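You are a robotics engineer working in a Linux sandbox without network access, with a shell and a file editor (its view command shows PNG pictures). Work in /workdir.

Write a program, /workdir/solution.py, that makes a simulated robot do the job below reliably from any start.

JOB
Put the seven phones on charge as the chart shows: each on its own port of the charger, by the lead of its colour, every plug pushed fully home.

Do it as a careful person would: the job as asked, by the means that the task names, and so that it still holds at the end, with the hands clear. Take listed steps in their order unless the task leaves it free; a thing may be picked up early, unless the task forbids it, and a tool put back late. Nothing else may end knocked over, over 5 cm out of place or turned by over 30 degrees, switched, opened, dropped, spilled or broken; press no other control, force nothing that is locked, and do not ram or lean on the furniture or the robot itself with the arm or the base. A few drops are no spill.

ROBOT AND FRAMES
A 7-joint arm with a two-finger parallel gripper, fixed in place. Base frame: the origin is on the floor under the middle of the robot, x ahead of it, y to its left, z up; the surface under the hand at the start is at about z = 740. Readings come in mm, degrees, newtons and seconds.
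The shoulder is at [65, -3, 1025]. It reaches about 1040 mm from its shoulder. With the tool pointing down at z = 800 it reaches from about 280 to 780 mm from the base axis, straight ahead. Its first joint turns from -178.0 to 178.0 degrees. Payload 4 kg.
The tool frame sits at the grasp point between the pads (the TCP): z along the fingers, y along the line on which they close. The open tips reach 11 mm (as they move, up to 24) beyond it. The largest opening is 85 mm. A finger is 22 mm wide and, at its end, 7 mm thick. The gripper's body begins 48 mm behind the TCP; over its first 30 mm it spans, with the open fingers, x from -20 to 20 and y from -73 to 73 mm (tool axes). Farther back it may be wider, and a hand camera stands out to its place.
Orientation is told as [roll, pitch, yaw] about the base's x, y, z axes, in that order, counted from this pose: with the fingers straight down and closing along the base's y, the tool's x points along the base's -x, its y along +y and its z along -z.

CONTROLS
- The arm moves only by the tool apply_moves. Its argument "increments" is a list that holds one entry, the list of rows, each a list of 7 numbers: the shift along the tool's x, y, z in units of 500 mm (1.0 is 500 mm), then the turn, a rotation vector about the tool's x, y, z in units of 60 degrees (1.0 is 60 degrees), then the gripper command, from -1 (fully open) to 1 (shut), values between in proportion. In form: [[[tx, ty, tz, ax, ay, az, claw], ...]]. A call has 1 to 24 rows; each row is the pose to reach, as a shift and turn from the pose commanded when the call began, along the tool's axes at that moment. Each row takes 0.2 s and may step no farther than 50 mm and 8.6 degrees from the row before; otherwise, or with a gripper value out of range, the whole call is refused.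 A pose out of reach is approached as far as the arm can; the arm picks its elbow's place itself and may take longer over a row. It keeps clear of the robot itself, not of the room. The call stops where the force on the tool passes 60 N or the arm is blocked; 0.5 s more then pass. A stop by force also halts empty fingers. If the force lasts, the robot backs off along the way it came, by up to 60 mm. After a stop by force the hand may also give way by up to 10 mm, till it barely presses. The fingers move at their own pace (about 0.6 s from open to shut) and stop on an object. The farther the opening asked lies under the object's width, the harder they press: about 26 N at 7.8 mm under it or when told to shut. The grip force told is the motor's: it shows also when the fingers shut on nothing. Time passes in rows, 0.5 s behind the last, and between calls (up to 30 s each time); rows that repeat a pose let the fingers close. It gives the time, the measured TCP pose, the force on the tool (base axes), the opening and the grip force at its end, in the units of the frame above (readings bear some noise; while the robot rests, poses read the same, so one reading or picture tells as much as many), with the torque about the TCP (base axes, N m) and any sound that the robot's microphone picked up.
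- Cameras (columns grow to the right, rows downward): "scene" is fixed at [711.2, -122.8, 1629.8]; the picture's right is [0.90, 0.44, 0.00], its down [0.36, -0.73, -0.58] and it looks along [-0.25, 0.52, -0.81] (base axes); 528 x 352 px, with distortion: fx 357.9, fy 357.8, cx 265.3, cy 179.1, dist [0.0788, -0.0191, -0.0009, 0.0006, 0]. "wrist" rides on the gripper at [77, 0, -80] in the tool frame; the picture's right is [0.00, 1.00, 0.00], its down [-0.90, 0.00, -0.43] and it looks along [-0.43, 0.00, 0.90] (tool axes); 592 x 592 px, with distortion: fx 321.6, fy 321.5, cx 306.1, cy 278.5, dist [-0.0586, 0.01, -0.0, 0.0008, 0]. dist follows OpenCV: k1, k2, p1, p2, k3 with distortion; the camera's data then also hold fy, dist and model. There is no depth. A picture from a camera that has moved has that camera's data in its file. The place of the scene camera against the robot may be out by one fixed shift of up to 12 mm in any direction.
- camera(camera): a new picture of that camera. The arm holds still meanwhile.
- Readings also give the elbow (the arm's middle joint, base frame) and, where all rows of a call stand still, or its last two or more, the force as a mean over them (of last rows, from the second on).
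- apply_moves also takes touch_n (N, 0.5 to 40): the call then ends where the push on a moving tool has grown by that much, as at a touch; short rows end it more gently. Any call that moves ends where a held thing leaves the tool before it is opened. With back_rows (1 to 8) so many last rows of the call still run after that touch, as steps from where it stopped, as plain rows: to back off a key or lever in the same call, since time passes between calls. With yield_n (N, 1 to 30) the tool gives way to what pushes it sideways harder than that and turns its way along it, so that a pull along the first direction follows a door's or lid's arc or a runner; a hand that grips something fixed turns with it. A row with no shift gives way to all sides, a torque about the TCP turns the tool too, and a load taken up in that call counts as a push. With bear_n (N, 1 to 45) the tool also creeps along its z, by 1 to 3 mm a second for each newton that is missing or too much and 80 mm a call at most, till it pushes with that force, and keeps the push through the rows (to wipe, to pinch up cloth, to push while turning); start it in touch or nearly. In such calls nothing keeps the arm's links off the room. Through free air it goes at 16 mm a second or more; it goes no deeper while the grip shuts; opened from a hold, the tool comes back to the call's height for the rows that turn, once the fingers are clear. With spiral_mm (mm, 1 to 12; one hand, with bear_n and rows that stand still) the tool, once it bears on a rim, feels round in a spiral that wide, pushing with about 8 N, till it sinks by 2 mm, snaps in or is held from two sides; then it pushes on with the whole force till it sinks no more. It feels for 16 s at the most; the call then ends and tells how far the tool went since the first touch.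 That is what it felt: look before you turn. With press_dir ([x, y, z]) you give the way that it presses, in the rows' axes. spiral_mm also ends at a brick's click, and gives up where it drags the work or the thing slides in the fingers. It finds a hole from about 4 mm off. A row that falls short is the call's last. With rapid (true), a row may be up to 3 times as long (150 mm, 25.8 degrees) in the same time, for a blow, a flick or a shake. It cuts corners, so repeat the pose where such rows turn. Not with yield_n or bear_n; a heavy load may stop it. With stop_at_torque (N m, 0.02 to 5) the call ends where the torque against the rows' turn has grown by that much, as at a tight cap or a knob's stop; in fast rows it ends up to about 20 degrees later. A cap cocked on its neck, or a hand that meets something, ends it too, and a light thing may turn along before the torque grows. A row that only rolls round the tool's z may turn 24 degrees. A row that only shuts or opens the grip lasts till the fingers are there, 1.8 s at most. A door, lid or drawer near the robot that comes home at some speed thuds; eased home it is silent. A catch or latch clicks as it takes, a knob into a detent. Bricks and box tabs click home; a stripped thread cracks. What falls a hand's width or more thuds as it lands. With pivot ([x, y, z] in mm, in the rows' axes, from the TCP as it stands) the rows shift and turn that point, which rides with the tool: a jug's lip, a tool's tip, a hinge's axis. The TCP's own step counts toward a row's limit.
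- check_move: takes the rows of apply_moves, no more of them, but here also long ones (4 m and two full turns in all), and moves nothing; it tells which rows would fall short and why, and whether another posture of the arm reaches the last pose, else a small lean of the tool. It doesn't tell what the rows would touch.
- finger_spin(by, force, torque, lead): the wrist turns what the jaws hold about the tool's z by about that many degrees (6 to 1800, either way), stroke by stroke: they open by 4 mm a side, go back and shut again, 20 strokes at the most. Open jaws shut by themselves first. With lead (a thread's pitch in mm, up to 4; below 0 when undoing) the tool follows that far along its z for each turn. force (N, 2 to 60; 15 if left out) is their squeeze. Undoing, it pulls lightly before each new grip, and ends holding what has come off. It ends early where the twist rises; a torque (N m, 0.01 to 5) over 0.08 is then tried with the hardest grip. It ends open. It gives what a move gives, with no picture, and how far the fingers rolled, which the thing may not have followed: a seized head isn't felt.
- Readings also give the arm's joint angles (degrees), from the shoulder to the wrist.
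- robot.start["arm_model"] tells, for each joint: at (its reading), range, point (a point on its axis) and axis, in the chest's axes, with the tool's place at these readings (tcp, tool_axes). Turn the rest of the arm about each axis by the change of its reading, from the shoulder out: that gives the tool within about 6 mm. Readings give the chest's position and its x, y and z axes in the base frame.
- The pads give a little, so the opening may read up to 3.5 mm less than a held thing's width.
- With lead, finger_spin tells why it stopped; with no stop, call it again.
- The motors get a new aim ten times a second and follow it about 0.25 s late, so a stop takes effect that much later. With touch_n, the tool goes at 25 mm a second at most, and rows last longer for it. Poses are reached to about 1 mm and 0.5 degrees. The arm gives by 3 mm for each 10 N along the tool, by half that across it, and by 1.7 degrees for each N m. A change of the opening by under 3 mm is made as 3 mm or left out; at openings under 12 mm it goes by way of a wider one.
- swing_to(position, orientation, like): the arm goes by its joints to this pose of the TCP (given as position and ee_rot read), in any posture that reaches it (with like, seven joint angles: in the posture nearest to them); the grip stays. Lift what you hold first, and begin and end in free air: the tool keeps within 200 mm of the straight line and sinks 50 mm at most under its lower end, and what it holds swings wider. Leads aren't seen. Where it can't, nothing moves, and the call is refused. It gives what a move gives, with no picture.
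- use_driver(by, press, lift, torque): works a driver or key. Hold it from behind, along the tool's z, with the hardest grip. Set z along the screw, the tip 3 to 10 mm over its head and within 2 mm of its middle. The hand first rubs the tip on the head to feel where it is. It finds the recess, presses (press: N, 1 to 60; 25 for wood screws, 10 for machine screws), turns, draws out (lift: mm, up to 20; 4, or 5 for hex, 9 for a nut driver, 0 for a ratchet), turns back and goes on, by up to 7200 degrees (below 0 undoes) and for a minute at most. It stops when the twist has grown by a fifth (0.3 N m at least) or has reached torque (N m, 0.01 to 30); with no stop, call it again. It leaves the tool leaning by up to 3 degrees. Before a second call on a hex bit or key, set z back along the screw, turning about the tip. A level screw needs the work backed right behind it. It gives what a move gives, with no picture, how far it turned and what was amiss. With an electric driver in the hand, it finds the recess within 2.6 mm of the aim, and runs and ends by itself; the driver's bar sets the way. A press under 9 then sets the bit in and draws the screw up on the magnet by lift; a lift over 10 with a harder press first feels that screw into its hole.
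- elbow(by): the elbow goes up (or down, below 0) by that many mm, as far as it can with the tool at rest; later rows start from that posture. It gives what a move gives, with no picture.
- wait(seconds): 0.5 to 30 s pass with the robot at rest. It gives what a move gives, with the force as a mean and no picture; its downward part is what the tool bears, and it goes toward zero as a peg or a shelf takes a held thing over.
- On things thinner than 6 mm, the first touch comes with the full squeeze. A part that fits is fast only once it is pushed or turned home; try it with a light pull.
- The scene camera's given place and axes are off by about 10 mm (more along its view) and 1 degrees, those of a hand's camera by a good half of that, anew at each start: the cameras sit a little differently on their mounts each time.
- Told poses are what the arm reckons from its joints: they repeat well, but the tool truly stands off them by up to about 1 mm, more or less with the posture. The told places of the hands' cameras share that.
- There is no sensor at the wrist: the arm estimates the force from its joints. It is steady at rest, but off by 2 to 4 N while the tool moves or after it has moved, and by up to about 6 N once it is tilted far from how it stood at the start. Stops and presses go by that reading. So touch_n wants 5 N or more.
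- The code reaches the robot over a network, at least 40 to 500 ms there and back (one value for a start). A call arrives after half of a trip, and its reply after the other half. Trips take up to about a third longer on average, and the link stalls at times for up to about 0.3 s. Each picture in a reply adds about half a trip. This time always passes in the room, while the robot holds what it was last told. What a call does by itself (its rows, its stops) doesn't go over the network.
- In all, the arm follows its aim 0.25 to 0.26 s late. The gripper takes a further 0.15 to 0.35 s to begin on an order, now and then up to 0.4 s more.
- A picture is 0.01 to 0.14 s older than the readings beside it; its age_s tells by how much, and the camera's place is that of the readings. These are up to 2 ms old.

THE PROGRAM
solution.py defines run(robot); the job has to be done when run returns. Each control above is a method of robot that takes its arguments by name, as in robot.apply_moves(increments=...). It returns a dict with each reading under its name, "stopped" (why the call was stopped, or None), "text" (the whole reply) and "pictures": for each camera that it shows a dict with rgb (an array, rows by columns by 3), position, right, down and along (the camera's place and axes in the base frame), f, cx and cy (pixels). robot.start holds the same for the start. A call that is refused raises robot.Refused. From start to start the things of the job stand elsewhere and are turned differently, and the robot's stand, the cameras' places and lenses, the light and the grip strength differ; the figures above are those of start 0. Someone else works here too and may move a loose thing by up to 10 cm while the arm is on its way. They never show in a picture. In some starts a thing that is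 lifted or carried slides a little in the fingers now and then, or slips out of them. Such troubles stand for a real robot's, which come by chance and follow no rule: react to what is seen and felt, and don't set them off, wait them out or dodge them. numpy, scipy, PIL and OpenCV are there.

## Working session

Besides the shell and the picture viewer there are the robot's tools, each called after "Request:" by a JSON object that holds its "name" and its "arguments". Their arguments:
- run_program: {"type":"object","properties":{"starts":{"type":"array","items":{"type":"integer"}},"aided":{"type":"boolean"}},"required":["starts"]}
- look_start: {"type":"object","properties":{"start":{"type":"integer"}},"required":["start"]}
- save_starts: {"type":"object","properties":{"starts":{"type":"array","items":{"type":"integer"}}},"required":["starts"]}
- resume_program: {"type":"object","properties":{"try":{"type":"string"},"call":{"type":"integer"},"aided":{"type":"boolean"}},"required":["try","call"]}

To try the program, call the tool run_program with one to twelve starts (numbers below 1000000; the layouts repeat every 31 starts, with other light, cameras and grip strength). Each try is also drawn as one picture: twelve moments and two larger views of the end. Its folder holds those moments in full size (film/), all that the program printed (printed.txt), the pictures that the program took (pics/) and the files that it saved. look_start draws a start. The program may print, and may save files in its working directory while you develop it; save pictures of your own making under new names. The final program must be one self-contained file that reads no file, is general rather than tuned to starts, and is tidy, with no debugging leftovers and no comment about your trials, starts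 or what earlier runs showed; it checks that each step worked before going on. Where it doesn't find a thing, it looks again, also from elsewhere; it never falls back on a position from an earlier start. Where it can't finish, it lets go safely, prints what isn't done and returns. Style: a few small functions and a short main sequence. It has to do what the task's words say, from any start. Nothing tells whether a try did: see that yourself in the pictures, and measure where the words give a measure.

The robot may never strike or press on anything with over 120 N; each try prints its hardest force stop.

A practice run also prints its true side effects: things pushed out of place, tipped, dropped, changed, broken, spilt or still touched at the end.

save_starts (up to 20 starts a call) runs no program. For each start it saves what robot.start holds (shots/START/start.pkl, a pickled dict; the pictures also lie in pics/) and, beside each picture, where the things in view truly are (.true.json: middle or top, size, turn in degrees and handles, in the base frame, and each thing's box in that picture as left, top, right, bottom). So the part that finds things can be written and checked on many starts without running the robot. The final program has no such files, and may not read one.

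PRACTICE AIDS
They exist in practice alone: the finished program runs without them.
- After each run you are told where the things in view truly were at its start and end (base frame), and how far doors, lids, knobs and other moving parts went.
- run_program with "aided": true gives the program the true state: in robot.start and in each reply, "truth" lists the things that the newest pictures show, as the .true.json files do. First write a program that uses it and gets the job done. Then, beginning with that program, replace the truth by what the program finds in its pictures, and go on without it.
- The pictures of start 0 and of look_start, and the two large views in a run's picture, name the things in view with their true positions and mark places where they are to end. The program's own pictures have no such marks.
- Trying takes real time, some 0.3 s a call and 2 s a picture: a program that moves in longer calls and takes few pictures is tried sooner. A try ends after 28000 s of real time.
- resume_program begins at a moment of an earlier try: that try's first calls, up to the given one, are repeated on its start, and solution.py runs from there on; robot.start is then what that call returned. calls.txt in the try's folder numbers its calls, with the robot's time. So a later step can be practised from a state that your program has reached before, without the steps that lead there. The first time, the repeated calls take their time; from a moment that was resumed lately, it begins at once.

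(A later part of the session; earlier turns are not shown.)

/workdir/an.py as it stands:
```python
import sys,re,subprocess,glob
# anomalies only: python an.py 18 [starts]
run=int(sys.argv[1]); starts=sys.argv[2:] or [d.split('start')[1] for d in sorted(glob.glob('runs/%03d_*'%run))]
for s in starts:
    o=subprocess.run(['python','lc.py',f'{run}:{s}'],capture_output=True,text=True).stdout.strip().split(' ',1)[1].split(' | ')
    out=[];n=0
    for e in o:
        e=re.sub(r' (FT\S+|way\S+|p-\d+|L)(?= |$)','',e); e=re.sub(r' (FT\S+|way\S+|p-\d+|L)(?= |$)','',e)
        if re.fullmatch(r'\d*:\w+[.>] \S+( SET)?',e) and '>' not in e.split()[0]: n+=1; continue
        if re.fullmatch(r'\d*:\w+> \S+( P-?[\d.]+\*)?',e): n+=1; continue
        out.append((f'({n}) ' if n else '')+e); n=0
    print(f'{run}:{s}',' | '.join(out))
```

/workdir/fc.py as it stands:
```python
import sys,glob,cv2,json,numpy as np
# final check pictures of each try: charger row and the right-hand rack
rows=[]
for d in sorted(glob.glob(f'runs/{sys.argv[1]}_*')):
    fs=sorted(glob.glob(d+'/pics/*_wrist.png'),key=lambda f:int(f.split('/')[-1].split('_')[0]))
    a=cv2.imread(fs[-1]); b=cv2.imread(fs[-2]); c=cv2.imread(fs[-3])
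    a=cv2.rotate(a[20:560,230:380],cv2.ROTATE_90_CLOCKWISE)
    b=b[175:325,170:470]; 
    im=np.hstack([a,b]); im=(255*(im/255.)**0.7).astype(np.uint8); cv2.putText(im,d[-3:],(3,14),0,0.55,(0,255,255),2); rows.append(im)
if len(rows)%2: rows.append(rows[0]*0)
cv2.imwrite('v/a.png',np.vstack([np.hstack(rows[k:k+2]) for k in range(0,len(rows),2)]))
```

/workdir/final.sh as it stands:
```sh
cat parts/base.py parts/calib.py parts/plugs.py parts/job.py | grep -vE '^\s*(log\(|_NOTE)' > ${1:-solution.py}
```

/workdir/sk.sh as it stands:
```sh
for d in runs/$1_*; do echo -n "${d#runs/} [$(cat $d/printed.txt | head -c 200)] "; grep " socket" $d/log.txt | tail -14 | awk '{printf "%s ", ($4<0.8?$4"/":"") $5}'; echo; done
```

View /workdir/start0/pics/000_scene.png

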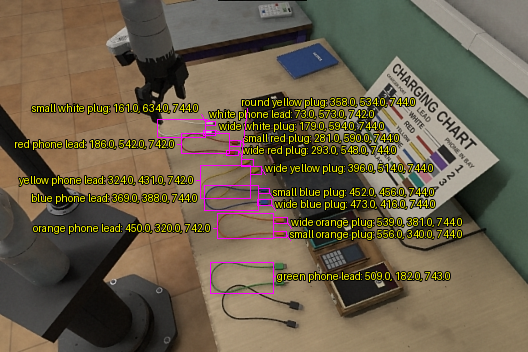

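Request:
{"name": "run_program", "arguments": {"starts": [26,346,108,350,355,356]}}

```text
start 26: the program ran to its end; ended at 1022 s after 653 calls; force stops 0; side effects: none; picture: runs/034_start26/film.png
truly, at the start (base frame, mm): white phone lead middle [55.0, 605.0, 742.0]; wide white plug middle [118.0, 692.0, 744.0], turned -24.0 degrees; small white plug middle [78.0, 710.0, 744.0], turned -24.0 degrees; red phone lead middle [106.0, 480.0, 742.0]; wide red plug middle [173.0, 565.0, 744.0], turned -26.0 degrees; small red plug middle [134.0, 584.0, 744.0], turned -26.0 degrees; yellow phone lead middle [160.0, 410.0, 742.0]; wide yellow plug middle [235.0, 487.0, 744.0], turned -32.0 degrees; round yellow plug middle [199.0, 514.0, 744.0], turned -32.0 degrees; blue phone lead middle [300.0, 377.0, 744.0]; wide blue plug middle [346.0, 483.0, 745.0], turned -14.0 degrees; small blue plug middle [306.0, 474.0, 744.0], turned -22.0 degrees; orange phone lead middle [322.0, 365.0, 743.0]; wide orange plug middle [408.0, 430.0, 744.0], turned -64.0 degrees; small orange plug middle [426.0, 389.0, 744.0], turned -61.0 degrees; green phone lead middle [353.0, 233.0, 743.0]
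truly, at the end (base frame, mm): white phone lead middle [206.0, 598.0, 767.0]; wide white plug middle [362.0, 534.0, 777.0], turned -45.0 degrees; small white plug middle [143.0, 754.0, 777.0], turned -45.0 degrees; red phone lead middle [231.0, 545.0, 760.0]; wide red plug middle [382.0, 515.0, 777.0], turned -45.0 degrees; small red plug middle [201.0, 696.0, 777.0], turned -45.0 degrees; yellow phone lead middle [263.0, 499.0, 758.0]; wide yellow plug middle [401.0, 496.0, 777.0], turned -45.0 degrees; round yellow plug middle [262.0, 640.0, 777.0], turned -45.0 degrees; blue phone lead middle [300.0, 454.0, 758.0]; wide blue plug middle [420.0, 477.0, 777.0], turned -45.0 degrees; small blue plug middle [317.0, 580.0, 777.0], turned -45.0 degrees; orange phone lead middle [405.0, 347.0, 758.0]; wide orange plug middle [439.0, 458.0, 777.0], turned -45.0 degrees; small orange plug middle [523.0, 374.0, 777.0], turned -45.0 degrees; green phone lead middle [450.0, 307.0, 759.0]

start 346: the program ran to its end; ended at 1339 s after 712 calls; force stops 0; side effects: none; picture: runs/034_start346/film.png
truly, at the start (base frame, mm): white phone lead middle [86.0, 672.0, 742.0]; wide white plug middle [181.0, 721.0, 744.0], turned -51.0 degrees; small white plug middle [153.0, 755.0, 744.0], turned -51.0 degrees; red phone lead middle [157.0, 490.0, 742.0]; wide red plug middle [220.0, 577.0, 744.0], turned -24.0 degrees; small red plug middle [180.0, 595.0, 744.0], turned -24.0 degrees; yellow phone lead middle [254.0, 435.0, 742.0]; wide yellow plug middle [324.0, 516.0, 744.0], turned -29.0 degrees; round yellow plug middle [287.0, 540.0, 744.0], turned -29.0 degrees; blue phone lead middle [323.0, 376.0, 742.0]; wide blue plug middle [404.0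, 446.0, 744.0], turned -37.0 degrees; small blue plug middle [369.0, 473.0, 744.0], turned -37.0 degrees; orange phone lead middle [383.0, 289.0, 743.0]; wide orange plug middle [429.0, 386.0, 744.0], turned -38.0 degrees; small orange plug middle [464.0, 359.0, 745.0], turned -38.0 degrees; green phone lead middle [444.0, 298.0, 743.0]
truly, at the end (base frame, mm): white phone lead middle [241.0, 633.0, 766.0]; wide white plug middle [398.0, 569.0, 777.0], turned -45.0 degrees; small white plug middle [179.0, 788.0, 777.0], turned -44.0 degrees; red phone lead middle [266.0, 580.0, 759.0]; wide red plug middle [416.0, 550.0, 776.0], turned -46.0 degrees; small red plug middle [237.0, 730.0, 777.0], turned -44.0 degrees; yellow phone lead middle [298.0, 535.0, 758.0]; wide yellow plug middle [436.0, 531.0, 777.0], turned -45.0 degrees; round yellow plug middle [298.0, 675.0, 777.0], turned -45.0 degrees; blue phone lead middle [335.0, 490.0, 757.0]; wide blue plug middle [455.0, 512.0, 777.0], turned -45.0 degrees; small blue plug middle [353.0, 615.0, 777.0], turned -45.0 degrees; orange phone lead middle [441.0, 382.0, 758.0]; wide orange plug middle [475.0, 493.0, 777.0], turned -45.0 degrees; small orange plug middle [558.0, 410.0, 777.0], turned -45.0 degrees; green phone lead middle [486.0, 342.0, 759.0]

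start 108: the program ran to its end; ended at 1029 s after 584 calls; force stops 0; side effects: none; picture: runs/034_start108/film.png
truly, at the start (base frame, mm): white phone lead middle [53.0, 612.0, 742.0]; wide white plug middle [129.0, 688.0, 744.0], turned -33.0 degrees; small white plug middle [92.0, 712.0, 744.0], turned -33.0 degrees; red phone lead middle [169.0, 495.0, 742.0]; wide red plug middle [268.0, 542.0, 744.0], turned -51.0 degrees; small red plug middle [238.0, 573.0, 744.0], turned -48.0 degrees; yellow phone lead middle [182.0, 366.0, 744.0]; wide yellow plug middle [263.0, 439.0, 745.0], turned -40.0 degrees; round yellow plug middle [235.0, 458.0, 748.0], turned -46.0 degrees; blue phone lead middle [241.0, 423.0, 742.0]; wide blue plug middle [325.0, 490.0, 744.0], turned -40.0 degrees; small blue plug middle [292.0, 518.0, 744.0], turned -40.0 degrees; orange phone lead middle [386.0, 252.0, 742.0]; wide orange plug middle [412.0, 357.0, 744.0], turned -26.0 degrees; small orange plug middle [451.0, 337.0, 744.0], turned -26.0 degrees; green phone lead middle [475.0, 211.0, 742.0]
truly, at the end (base frame, mm): white phone lead middle [206.0, 597.0, 767.0]; wide white plug middle [362.0, 534.0, 777.0], turned -45.0 degrees; small white plug middle [144.0, 753.0, 777.0], turned -45.0 degrees; red phone lead middle [231.0, 545.0, 760.0]; wide red plug middle [382.0, 515.0, 777.0], turned -45.0 degrees; small red plug middle [201.0, 696.0, 777.0], turned -45.0 degrees; yellow phone lead middle [263.0, 499.0, 758.0]; wide yellow plug middle [401.0, 496.0, 777.0], turned -45.0 degrees; round yellow plug middle [262.0, 640.0, 777.0], turned -45.0 degrees; blue phone lead middle [300.0, 454.0, 758.0]; wide blue plug middle [420.0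, 477.0, 777.0], turned -45.0 degrees; small blue plug middle [317.0, 579.0, 777.0], turned -45.0 degrees; orange phone lead middle [406.0, 346.0, 758.0]; wide orange plug middle [439.0, 457.0, 777.0], turned -45.0 degrees; small orange plug middle [523.0, 374.0, 777.0], turned -45.0 degrees; green phone lead middle [451.0, 306.0, 759.0]

start 350: the program ran to its end; ended at 1106 s after 636 calls; force stops 0; side effects: none; picture: runs/034_start350/film.png
truly, at the start (base frame, mm): white phone lead middle [-41.0, 697.0, 742.0]; wide white plug middle [66.0, 704.0, 744.0], turned -74.0 degrees; small white plug middle [54.0, 747.0, 744.0], turned -74.0 degrees; red phone lead middle [103.0, 584.0, 744.0]; wide red plug middle [185.0, 653.0, 744.0], turned -38.0 degrees; small red plug middle [151.0, 681.0, 744.0], turned -39.0 degrees; yellow phone lead middle [119.0, 530.0, 742.0]; wide yellow plug middle [226.0, 545.0, 744.0], turned -68.0 degrees; round yellow plug middle [214.0, 587.0, 744.0], turned -68.0 degrees; blue phone lead middle [268.0, 400.0, 742.0]; wide blue plug middle [330.0, 486.0, 744.0], turned -24.0 degrees; small blue plug middle [291.0, 505.0, 744.0], turned -24.0 degrees; orange phone lead middle [256.0, 326.0, 743.0]; wide orange plug middle [319.0, 413.0, 746.0], turned -48.0 degrees; small orange plug middle [350.0, 380.0, 744.0], turned -47.0 degrees; green phone lead middle [330.0, 266.0, 742.0]
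truly, at the end (base frame, mm): white phone lead middle [171.0, 633.0, 767.0]; wide white plug middle [327.0, 569.0, 777.0], turned -45.0 degrees; small white plug middle [108.0, 789.0, 777.0], turned -45.0 degrees; red phone lead middle [196.0, 580.0, 760.0]; wide red plug middle [346.0, 550.0, 777.0], turned -45.0 degrees; small red plug middle [166.0, 731.0, 777.0], turned -45.0 degrees; yellow phone lead middle [228.0, 534.0, 758.0]; wide yellow plug middle [365.0, 531.0, 777.0], turned -45.0 degrees; round yellow plug middle [227.0, 675.0, 777.0], turned -45.0 degrees; blue phone lead middle [265.0, 490.0, 758.0]; wide blue plug middle [384.0, 512.0, 777.0], turned -45.0 degrees; small blue plug middle [282.0, 615.0, 777.0], turned -45.0 degrees; orange phone lead middle [370.0, 382.0, 758.0]; wide orange plug middle [404.0, 493.0, 777.0], turned -45.0 degrees; small orange plug middle [487.0, 410.0, 777.0], turned -45.0 degrees; green phone lead middle [415.0, 342.0, 758.0]

start 355: the program ran to its end; ended at 1175 s after 799 calls; force stops 0; side effects: none; picture: runs/034_start355/film.png
truly, at the start (base frame, mm): white phone lead middle [464.0, 399.0, 743.0]; wide white plug middle [558.0, 446.0, 745.0], turned -50.0 degrees; small white plug middle [533.0, 483.0, 744.0], turned -51.0 degrees; red phone lead middle [515.0, 384.0, 743.0]; wide red plug middle [610.0, 335.0, 744.0], turned -106.0 degrees; small red plug middle [623.0, 377.0, 744.0], turned -107.0 degrees; yellow phone lead middle [496.0, 230.0, 742.0]; wide yellow plug middle [613.0, 235.0, 744.0], turned -81.0 degrees; round yellow plug middle [585.0, 277.0, 744.0], turned -81.0 degrees; blue phone lead middle [491.0, 179.0, 744.0]; wide blue plug middle [586.0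, 144.0, 744.0], turned -102.0 degrees; small blue plug middle [600.0, 170.0, 744.0], turned -100.0 degrees; orange phone lead middle [455.0, 56.0, 742.0]; wide orange plug middle [562.0, 67.0, 744.0], turned -96.0 degrees; small orange plug middle [557.0, 23.0, 744.0], turned -96.0 degrees; green phone lead middle [518.0, -118.0, 742.0]
truly, at the end (base frame, mm): white phone lead middle [618.0, 327.0, 767.0]; wide white plug middle [684.0, 171.0, 777.0], turned -90.0 degrees; red phone lead middle [599.0, 272.0, 760.0]; wide red plug middle [684.0, 144.0, 777.0], turned -90.0 degrees; yellow phone lead middle [589.0, 217.0, 758.0]; wide yellow plug middle [684.0, 117.0, 777.0], turned -90.0 degrees; round yellow plug middle [688.0, 317.0, 777.0], turned -90.0 degrees; blue phone lead middle [583.0, 159.0, 758.0]; wide blue plug middle [684.0, 90.0, 777.0], turned -90.0 degrees; small blue plug middle [684.0, 235.0, 777.0], turned -90.0 degrees; orange phone lead middle [582.0, 10.0, 759.0]; wide orange plug middle [684.0, 63.0, 777.0], turned -90.0 degrees; small orange plug middle [684.0, -55.0, 777.0], turned -90.0 degrees; green phone lead middle [586.0, -43.0, 759.0]; wide green plug middle [684.0, 36.0, 777.0], turned -90.0 degrees; round green plug middle [688.0, -137.0, 777.0], turned -90.0 degrees

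start 356: the program ran to its end; ended at 907 s after 582 calls; force stops 0; side effects: none; picture: runs/034_start356/film.png
truly, at the start (base frame, mm): white phone lead middle [53.0, 612.0, 742.0]; wide white plug middle [129.0, 688.0, 744.0], turned -33.0 degrees; small white plug middle [92.0, 712.0, 744.0], turned -33.0 degrees; red phone lead middle [169.0, 495.0, 742.0]; wide red plug middle [268.0, 542.0, 744.0], turned -51.0 degrees; small red plug middle [238.0, 573.0, 744.0], turned -48.0 degrees; yellow phone lead middle [182.0, 366.0, 744.0]; wide yellow plug middle [264.0, 439.0, 745.0], turned -40.0 degrees; round yellow plug middle [235.0, 457.0, 748.0], turned -47.0 degrees; blue phone lead middle [241.0, 423.0, 742.0]; wide blue plug middle [325.0, 490.0, 744.0], turned -40.0 degrees; small blue plug middle [292.0, 518.0, 744.0], turned -40.0 degrees; orange phone lead middle [386.0, 252.0, 742.0]; wide orange plug middle [412.0, 357.0, 744.0], turned -26.0 degrees; small orange plug middle [451.0, 337.0, 744.0], turned -26.0 degrees; green phone lead middle [475.0, 211.0, 742.0]
truly, at the end (base frame, mm): white phone lead middle [206.0, 597.0, 767.0]; wide white plug middle [362.0, 534.0, 777.0], turned -45.0 degrees; small white plug middle [144.0, 753.0, 777.0], turned -45.0 degrees; red phone lead middle [231.0, 545.0, 760.0]; wide red plug middle [382.0, 515.0, 777.0], turned -45.0 degrees; small red plug middle [201.0, 696.0, 777.0], turned -45.0 degrees; yellow phone lead middle [263.0, 499.0, 759.0]; wide yellow plug middle [401.0, 496.0, 777.0], turned -45.0 degrees; round yellow plug middle [262.0, 640.0, 777.0], turned -45.0 degrees; blue phone lead middle [300.0, 455.0, 758.0]; wide blue plug middle [420.0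, 477.0, 777.0], turned -45.0 degrees; small blue plug middle [317.0, 579.0, 777.0], turned -45.0 degrees; orange phone lead middle [405.0, 347.0, 759.0]; wide orange plug middle [439.0, 458.0, 777.0], turned -45.0 degrees; small orange plug middle [523.0, 374.0, 777.0], turned -45.0 degrees; green phone lead middle [450.0, 307.0, 759.0]
```

```bash
cd /workdir && sh sk.sh 034; grep -H "^station" runs/034_*/log.txt; python an.py 34; python fc.py 034
```

```text
034_start108 [] -0.75 1.25 -0.5 0.5 -1.0 0.25 -0.5 0.5 -0.0 0.25 -0.5 0.25 0.25 0.63/0.25 
034_start26 [] -0.0 1.0 -0.0 -0.0 -1.0 -0.75 -0.5 -0.0 -0.25 -0.5 -0.5 -0.25 0.25 0.65/-0.0 
034_start346 [] 0.75 1.25 0.5 1.0 -0.25 -0.0 -0.0 0.75 -0.5 -0.25 -1.0 -0.0 -1.0 0.7/0.25 
034_start350 [] -0.0 0.5 -0.25 -0.25 -0.75 -0.75 -0.25 -0.0 -0.5 -0.5 -0.75 -0.5 -0.5 0.68/-0.0 
034_start355 [] -0.0 0.75 0.25 -0.25 -0.25 -0.75 -0.0 -0.25 -1.25 -0.5 -1.75 -0.5 -1.25 0.67/-0.25 
034_start356 [] 0.25 1.25 0.25 0.25 -0.5 -0.0 -0.0 0.5 -0.25 -0.0 -0.75 0.25 -0.0 0.66/0.75 
runs/034_start108/log.txt:station [428.8 483.1  45.1] 0.6114549710497718 [-5.44  2.49 -4.23 -0.09  0.12 -0.25] 316 [ 1.87 -0.08  0.54]
runs/034_start26/log.txt:station [428.9 484.3  45. ] 0.6467082234094927 [  1.75   3.03 -14.39   0.14   0.52  -0.13] 287 [-0.99 -0.22  2.83]
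runs/034_start346/log.txt:station [464.1 519.2  44.9] 0.6057061278852908 [-6.32 -9.69 -4.29  0.6  -0.33  0.21] 252 [3.69 0.12 1.65]
runs/034_start350/log.txt:station [390.7 521.6  45.1] 0.678349046018921 [-4.52  1.79 -8.69 -0.2  -0.33 -0.34] 229 [ 1.12 -0.09  0.11]
runs/034_start355/log.txt:station [693.6  91.   -0.1] 0.6144730831737162 [ 1.05 -1.49  1.54  0.08  0.26  0.45] 362 [0. 0. 0.]
runs/034_start356/log.txt:station [427.  484.3  45. ] 0.6250328552508471 [-4.7  -1.79  6.65  0.06  0.06 -0.18] 368 [0. 0. 0.]
34:108 (2) 21:yelR. -155,118,-1 tilt(-3 z4.5 0.99) SET | (7) 36:bluW. -67,77,1 SET [re/ye 379 0.9] [gr/bl 383 0.96] | (14) 584 CHECK
34:26 (18) 41:whiS. -87,408,20 SET [re/ye 388 1.0] [wh/re 385 0.99] [bl/gr 366 0.97] | (14) 653 CHECK
34:346 9:whiW. -56,342,-6 tilt(-5 z4.0 1.01) SET | (13) 33:oraS. -88,-142,-14 SET [gr/or 371 0.93] [or/gr 389 0.59] HOOKor-gr | (4) 62:oraS. -82,-166,-4 SET [or/gr 388 0.75] | (6) 90:whiW> -64,335,-15 tilt(-3 z4.0 1.09) FF0.6/-4 P-5.0 P3.4* | (8) 712 CHECK
34:350 (17) 39:whiS. -76,398,-14 SET [re/ye 385 1.0] | (14) 636 CHECK
34:355 9:redS. -71,285,-16 tilt(0 z4.0 1.06) SET | (10) 30:whiW. -138,359,32 tilt(1 z4.0 1.13) !slip LOST | (2) 35:whiS. -159,396,30 tilt(0 z3.5 0.94) SET [wh/re 382 0.91] [re/wh 385 0.7] HOOKwh-re | (5) 67:whiW. -52,349,-1 tilt(-3 z4.0 1.09) SET | 82:whiS> -62,388,5 tilt(-1 z3.5 1.08) FF2.0/-2 P-5.8 P1.4* | (4) 97:whiW> -52,343,-6 SET | (3) 108:blaW> -44,-264,3 tilt(-2 z3.5 0.98) FF2.1/-1 FF1.4/-1 P1.4* | (5) 799 CHECK
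34:356 (2) 14:yelR. -156,118,-1 tilt(-3 z5.0 1.03) SET | (7) 29:bluW. -67,76,1 SET [re/ye 382 0.86] [gr/bl 385 0.99] | (8) 77:blaW> -50,-267,2 FF2.0/0 P1.5* | (4) 96:bluS> -52,141,32 P-5.0 P2.0* | 582 CHECK
```

View /workdir/v/a.png

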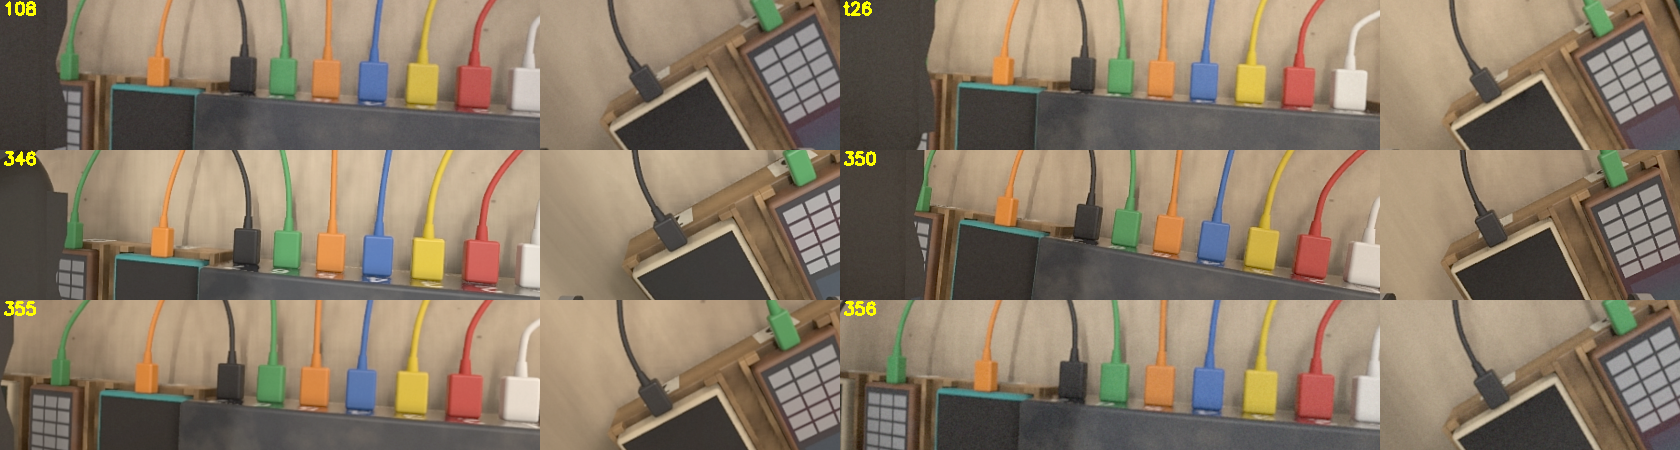

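```bash
cd /workdir && ls shots | tr '\n' ' '; ls shots/0 shots/0/pics; python - <<'EOF'
import glob,cv2,numpy as np,os
seen={}
for d in sorted(glob.glob('shots/*'),key=lambda d:int(d.split('/')[1])):
    s=int(d.split('/')[1]); f=glob.glob(d+'/pics/*scene.png')
    if f and s%31 not in seen: seen[s%31]=f[0]
for d in sorted(glob.glob('runs/*')):
    try: s=int(d.split('start')[1])
    except: continue
    f=sorted(glob.glob(d+'/pics/*scene.png'))
    if f and s%31 not in seen: seen[s%31]=f[0]
print(len(seen))
tiles=[]
for k in sorted(seen):
    im=cv2.imread(seen[k]); im=cv2.resize(im,None,fx=0.62,fy=0.62,interpolation=cv2.INTER_AREA); cv2.putText(im,str(k),(3,16),0,0.6,(0,255,255),2); tiles.append(im)
while len(tiles)%6: tiles.append(tiles[0]*0)
cv2.imwrite('v/b.png',np.vstack([np.hstack(tiles[k:k+6]) for k in range(0,len(tiles),6)]))
EOF
```

```text
0 1 10 100 101 102 103 104 105 106 107 108 109 11 110 111 112 113 114 115 116 117 118 119 12 13 14 15 16 17 18 19 2 20 21 22 23 24 25 26 27 28 29 3 30 31 32 4 5 57 6 7 8 9 shots/0:
pics
start.pkl

shots/0/pics:
000_scene.json
000_scene.png
000_scene.true.json
000_wrist.json
000_wrist.png
000_wrist.true.json
31
```

View /workdir/v/b.png

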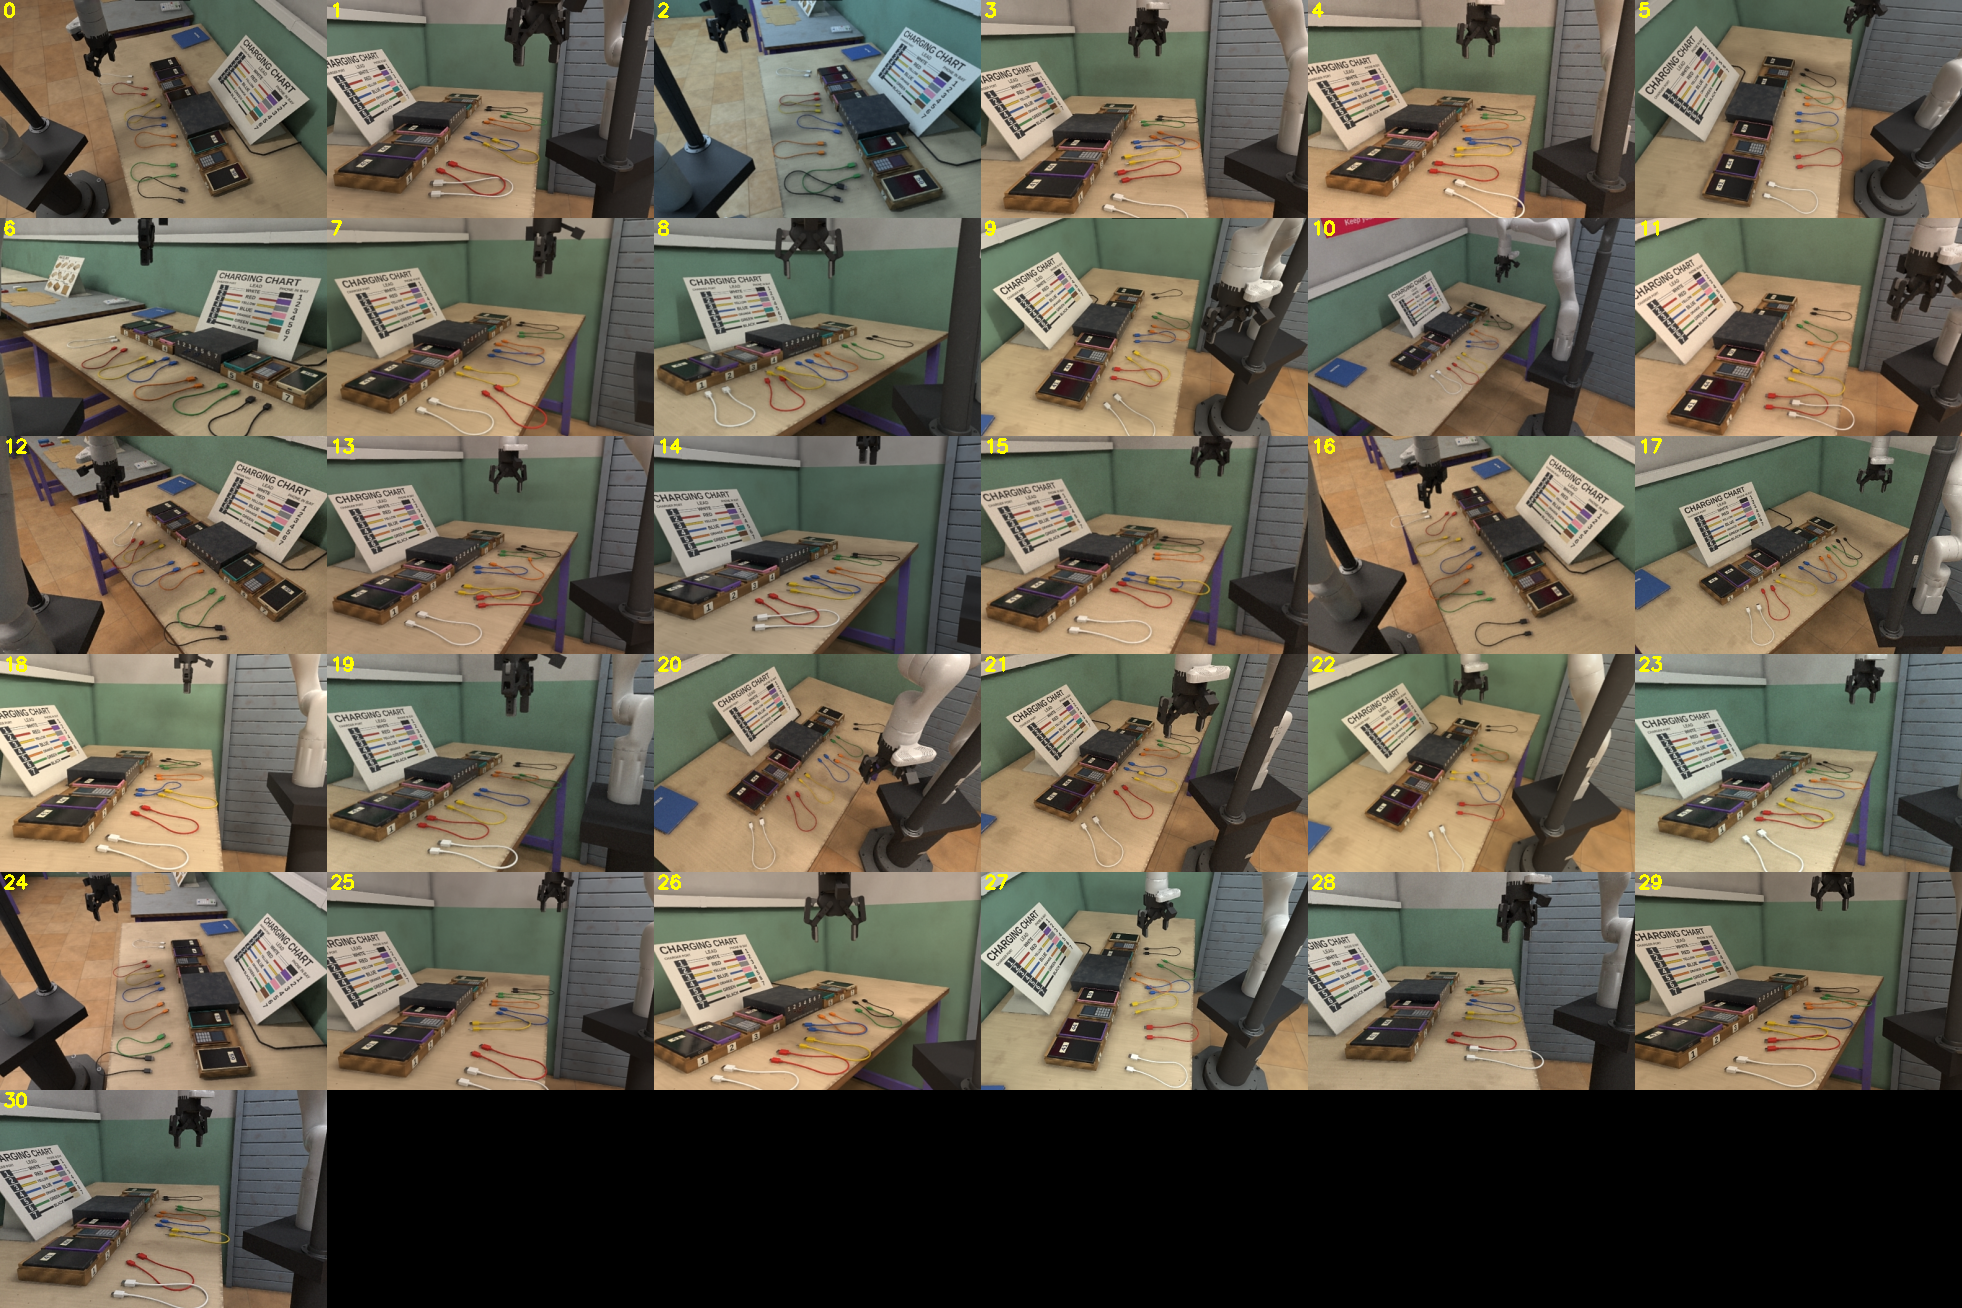

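```bash
cd /workdir && rm -rf parts_v10 && cp -r parts parts_v10 && sh final.sh && cp solution.py final_v10.py && python -c "import solution; print(solution.run)" && wc solution.py && grep -nE "log\(|_NOTE|pickle|open\(|truth|start [0-9]|trial" solution.py; python -m pyflakes solution.py 2>&1 | head; awk 'length>130' solution.py | wc -l; python - <<'EOF'
import ast,re
s=open('/workdir/solution.py').read(); t=ast.parse(s)
for n in ast.walk(t):
    if isinstance(n,(ast.FunctionDef,)) and len(re.findall(r'\b'+n.name+r'\b',s))<2: print('unused',n.name)
for n in t.body:
    if isinstance(n,ast.Assign):
        for x in n.targets:
            if isinstance(x,ast.Name) and len(re.findall(r'\b'+x.id+r'\b',s))<2: print('unused',x.id)
for f in ast.walk(t):
    if isinstance(f,ast.FunctionDef):
        st={n.id for n in ast.walk(f) if isinstance(n,ast.Name) and isinstance(n.ctx,ast.Store)}
        ld={n.id for n in ast.walk(f) if isinstance(n,ast.Name) and isinstance(n.ctx,ast.Load)}
        if st-ld-{'_'}: print(f.name,st-ld-{'_'})
EOF
cat parts/plugs.py
```

```text
<function run at 0x7f63d489bc40>
 1074  6915 51291 solution.py
105:        return cv2.GaussianBlur(np.log(self.rgb.astype(np.float32).mean(2) + 10), (0, 0), blur)
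499:        contrast = np.linalg.norm(np.log((flat + 10.0) / (cv2.medianBlur(flat, 31) + 10.0)), axis=2) * seen
python3.13: No module named pyflakes
0
unused run


# Seeing plugs and cables

def colour_share(view, table, colour):
    """For each pixel, how much it looks like a lead of this colour (0 to 1); table is the table's own colour."""
    ratio = (cv2.GaussianBlur(view.rgb.astype(np.float32), (0, 0), 0.6) + 8) / (table + 8)
    tint = ratio / ratio.mean(2, keepdims=True) - 1
    if colour not in TINTS:
        cool, light = tint[..., 2] - tint[..., 0], ratio[..., :2].min(2)
        share = np.clip(cool / 0.2 - 0.2, 0, 1) * np.clip(4 - 5 * cool, 0, 1) * np.clip(3 - 15 * tint[..., 1], 0, 1)
        share *= np.clip(light / 0.25 - 2.8 if colour == "white" else 3.2 - light / 0.2, 0, 1)
        if colour == "black":
            share = np.clip(4 * cv2.GaussianBlur(share, (0, 0), 1.4), 0, 1) * np.clip((0.8 - light) / 0.42, 0, 1)
    else:
        wanted = np.array(TINTS[colour])
        along = tint @ wanted / (wanted @ wanted)
        aside = np.linalg.norm(tint - along[..., None] * wanted, axis=2) / np.linalg.norm(wanted)
        share = np.clip(along / 0.6 - 0.25, 0, 1) * np.clip(2.5 - aside / (0.04 + 0.1 * np.abs(along)), 0, 1)
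    return share.astype(np.float32)


def plug_match(view, share, end, centres, axes, gap):
    """How well a plug's outline at each pose (body centres, axes) parts the colour from its surroundings."""
    length, width, _ = KINDS[end.kind]
    lowest = 2.5 if end.colour == "white" else -3
    edges = [(x * length, s * width / 2, 0, s) for x in np.linspace(-0.42, 0.42, 8) for s in (-1, 1)]
    edges += [(length / 2, y * width, 1, 0) for y in np.linspace(-0.4, 0.4, 6)]
    edges += [(-length / 2, y * width, -1, 0) for y in (-0.42, -0.36, 0.36, 0.42)]
    edges = np.array(edges)
    camera = np.einsum("nij,ni->nj", axes, view.at - centres)
    facing = ((camera[:, None, :2] - edges[:, :2]) * edges[:, 2:]).sum(2) > 0
    rim = np.concatenate([np.broadcast_to(edges[:, :2], (*facing.shape, 2)), np.where(facing, lowest, 3.5)[..., None]], 2)
    outward = np.c_[edges[:, 2:], np.zeros(len(edges))] * gap
    stub = np.array([(length / 2 + x, 0, 0) for x in (6, 9, 12, 15)])

    def mean(points):
        return view.sample(share, centres[:, None] + points @ axes.transpose(0, 2, 1)).mean(1)

    return mean(rim - outward) - mean(rim + outward) + 0.3 * (mean(-stub) - mean(stub))


def fit_lying(view, share, end, x, y):
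    """The best (score, x, y, yaw) of a plug that lies on the table near x, y."""
    best, blur = (x, y, 0), max(1, np.linalg.norm(view.at - [x, y, TABLE]) / 220)
    for span, step, gap in (((7.5, 7.5, 180), (2.5, 2.5, 15), 2.5), ((3, 3, 12), (1, 1, 3), 1.5),
                            ((1, 1, 4), (0.25, 0.25, 1), blur)):
        poses = lattice(best, span, step)
        axes = Rotation.from_euler("z", poses[:, 2:], degrees=True).as_matrix()
        scores = plug_match(view, share, end, np.c_[poses[:, :2], np.full(len(poses), TABLE + 4.5)], axes, gap)
        best = poses[scores.argmax()]
    return scores.max(), *best


def table_grid(view, station):
    """Base points 1 mm apart on the table round the station's front, and which of them are in sight."""
    grid = lattice((-115, 40, 4.5), (180, 600, 0), (1, 1, 1))
    free = (grid[:, 0] < -10) | (np.abs(grid[:, 1] - 41) > 420)
    points = place(station, grid).reshape(1201, 361, 3)
    return points, view.sees(points) & free.reshape(1201, 361)


def table_colour(view, station):
    points, seen = table_grid(view, station)
    return np.median(view.sample(view.rgb, points)[seen], 0)


def find_plugs(view, station, colour):
    """What looks like this lead's plugs on the table near the camera."""
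    points, seen = table_grid(view, station)
    share = colour_share(view, table_colour(view, station), colour)
    near = np.linalg.norm(points - view.at, axis=2) < view.at[2] - TABLE + 170
    mass = cv2.GaussianBlur(view.sample(share, points) * (seen & near), (0, 0), 4)
    found = []
    while mass.max() > 0.4 and len(found) < 8:
        point = points.reshape(-1, 3)[mass.argmax()]
        mass[np.linalg.norm(points - point, axis=2) < 18] = 0
        fits = {kind: fit_lying(view, share, End(colour, kind), *point[:2]) for kind in ("wide", PHONE_KIND[colour])}
        kind = max(fits, key=fits.get)
        score, x, y, yaw = fits[kind]
        wideness = fits["wide"][0] - fits[PHONE_KIND[colour]][0]
        found.append(Plug(End(colour, kind), np.array([x, y, TABLE + 4.5]), yaw, 0.0, score, wideness))
    return found


def cable_rise(views, shares, plug, behind):
    """How much higher than on a flat plug the cable runs so far behind the plug's middle."""
    axes, tries = turn(plug.yaw), lattice((0, 13), (5, 17), (0.25, 0.5))
    sight = (views[0].at - plug.at) @ axes / (views[0].at - plug.at)[2]
    middles = plug.at + (tries @ [[0, 1, 0], sight * [0.15, 1, 1]] - [behind, 0, 0]) @ axes.T
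    marks = lattice((0, 0, 0), (3, 2.7, 0), (1.5, 1.8, 1))
    seen = sum(view.sample(share, middles[:, None] + marks @ axes.T) for view, share in zip(views, shares))
    scores = seen @ np.where(np.abs(marks[:, 1]) < 2, 1, -1) / len(marks)
    return tries[np.argmax(scores - 0.003 * np.abs(tries).sum(1)), 1]


def fit_tilt(views, station, plug):
    """The plug's pose from the view that found it and one from aside: a raised cable may stand it on its nose."""
    shares = [colour_share(view, table_colour(view, station), plug.end.colour) for view in views]
    sight = (views[0].at - plug.at) / (views[0].at - plug.at)[2]
    cable, best = cable_rise(views, shares, plug, 27), (0, 0, 0, 5)
    for span, step, gap in (((4, 2, 9, 7), (1, 1, 3, 1), 1.5), ((1, 1, 3, 1), (0.5, 0.25, 1, 0.5), 0.8)):
        poses = lattice(best, span, step)
        angles = np.c_[plug.yaw + poses[:, 2], np.degrees(np.arctan2(cable - poses[:, 3], 27))]
        centres = plug.at + poses[:, :2] @ turn(plug.yaw)[:, :2].T + poses[:, 3:] * sight
        axes = Rotation.from_euler("ZY", angles, degrees=True).as_matrix()
        scores = np.mean([plug_match(view, share, plug.end, centres, axes, gap) for view, share in zip(views, shares)], 0)
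        k = scores.argmax()
        best = poses[k]
    (yaw, pitch), (length, _, tip) = angles[k], KINDS[plug.end.kind]
    log(" tilt", best, round(float(pitch)), round(float(scores[k]), 2))
    if scores[k] < 0.7 or (-7 < pitch < 4 and best[3] < 3.5):
        return plug
    feet = np.array([(-length / 2, 0, -4.5), (length / 2, 0, -4.5), (length / 2 + tip, 0, -2.2)])
    rise = max(-(feet @ turn(0, pitch)[2]).min() - 4.5, best[3] - 1.8)
    return plug._replace(at=centres[k] + (rise - best[3]) * sight, yaw=yaw, pitch=pitch)


def socket_y(end):
    return (PORT_Y if end.kind == "wide" else BAY_Y)[COLOURS.index(end.colour)]


def socket(station, end):
    """Where the plug's body has its middle when the plug is home."""
    return spot(station, -KINDS[end.kind][0] / 2, socket_y(end), PORT_Z)


def fit_seated(view, station, end):
    """How well a plug shows at its socket, and how far (mm) it stands out from home; askew counts as standing out."""
    tries = lattice((-5, 0, 0), (9, 2, 16), (0.25, 0.5, 4))
    axes = Rotation.from_euler("z", station[2] + tries[:, 2:], degrees=True).as_matrix()
    noses = spot(station, 0, socket_y(end), PORT_Z) + tries[:, :2] @ turn(station[2])[:, :2].T
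    share = colour_share(view, table_colour(view, station), end.colour)
    scores = plug_match(view, share, end, noses - KINDS[end.kind][0] / 2 * axes[:, :, 0], axes, 1)
    x, _, skew = tries[scores.argmax()]
    return scores.max(), max(-x, 4) if abs(skew) > 6 else -x


def blank(view, image, points):
    """Clears the part of the image that these base points span."""
    cv2.fillConvexPoly(image, cv2.convexHull(view.project(points).round().astype(np.int32)), 0)


def cables_at(views, station, plug, points):
    """How much each point looks like cable in all the views, leaving out this plug and the station."""
    length, width, _ = KINDS[plug.end.kind]
    hidden = place(station, lattice((40, local(station, plug.at)[1], 0), (48, 120, 0), (96, 240, 1)))[0]
    shares = []
    for view in views:
        table = table_colour(view, station)
        images = {colour: colour_share(view, table, colour) for colour in COLOURS}
        for centre, size in (((0, 0, 0), (length / 2 + 1.5, width / 2 + 1.5, 5)), ((-24, 0, 0), (16, 4, 4))):
            blank(view, images[plug.end.colour], plug.at + lattice(centre, size, size) @ turn(plug.yaw, plug.pitch).T)
        blank(view, images["black"], hidden)
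        shares.append([np.where(view.sees(points), view.sample(image, points), 1) for image in images.values()])
    return np.min(shares, 0).max(0)


def lead_map(views, station, colour):
    """For each cell of the table grid: how much it looks like this lead, and what it costs to follow the lead there."""
    maps = []
    for view in views:
        points, seen = table_grid(view, station)
        flat = view.sample(view.rgb, points)
        contrast = np.linalg.norm(np.log((flat + 10.0) / (cv2.medianBlur(flat, 31) + 10.0)), axis=2) * seen
        share = view.sample(colour_share(view, table_colour(view, station), colour), points) * seen
        cost = 0.003 + (1 - cv2.GaussianBlur(share, (0, 0), 0.7)) ** 3 * (0.1 + np.clip(1.5 - 5 * contrast, 0, 1))
        maps.append([np.linalg.norm(points - view.at, axis=2) + 1000 * ~seen, share, cost])
    maps = np.array(maps)
    return np.take_along_axis(maps, maps[:, :1].argmin(0)[None], 0)[0, 1:]


def follow(cost, start, goal):
    """The cheapest way (cell numbers) to a goal cell; start and goal give each cell's distance from them."""
    width, cost = cost.shape[1], cost.ravel()
    steps = {1: 1, width - 1: 1.4, width: 1, width + 1: 1.4}
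    graph = diags([length * (cost[k:] + cost[:-k]) for k, length in steps.items()], list(steps), format="csr")
    total, before = dijkstra(graph, False, start.argmin(), True)
    way = [(total + 100 * goal.ravel()).argmin()]
    while before[way[-1]] >= 0:
        way.append(before[way[-1]])
    return way[::-1]


def cable_holds(view, station, plug):
    """Stretches of the plug's cable to take it by; the nearest and freest come first."""
    points, cost = table_grid(view, station)[0].reshape(-1, 3), lead_map([view], station, plug.end.colour)[1]
    distance = np.linalg.norm(points - plug.at, axis=1)
    way = follow(cost, distance, np.abs(distance - 110) > 1)
    bother = cv2.blur(np.float32(cost < 0.6), (29, 29)).ravel() + distance / 600
    for k in sorted(range(32, len(way) - 7, 6), key=lambda k: bother[way[k]]):
        x, y, _ = points[way[k - 7]] - points[way[k + 7]]
        yield Plug(End(plug.end.colour, "cable"), points[way[k]] - 3 * UP, np.degrees(np.arctan2(y, x)), 0, 1, 0)


def covered_at(views, station, plugs, other):
    """The station x at which the other colour lies on top of the lead with these two plugs, or None."""
    points, _ = table_grid(views[0], station)
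    share, cost = lead_map(views, station, plugs[0].end.colour)
    way = follow(cost, *(np.linalg.norm(points - plug.at, axis=2) for plug in plugs))
    cover = np.convolve((lead_map(views, station, other)[0] - share).ravel()[way], np.ones(3) / 3, "same")
    log(" covered", *plugs[0].end, other, len(way), round(float(cover.max()), 2), int(cover.argmax()))
    return local(station, points.reshape(-1, 3)[way[cover.argmax()]])[0] if cover.max() > 0.2 else None
```

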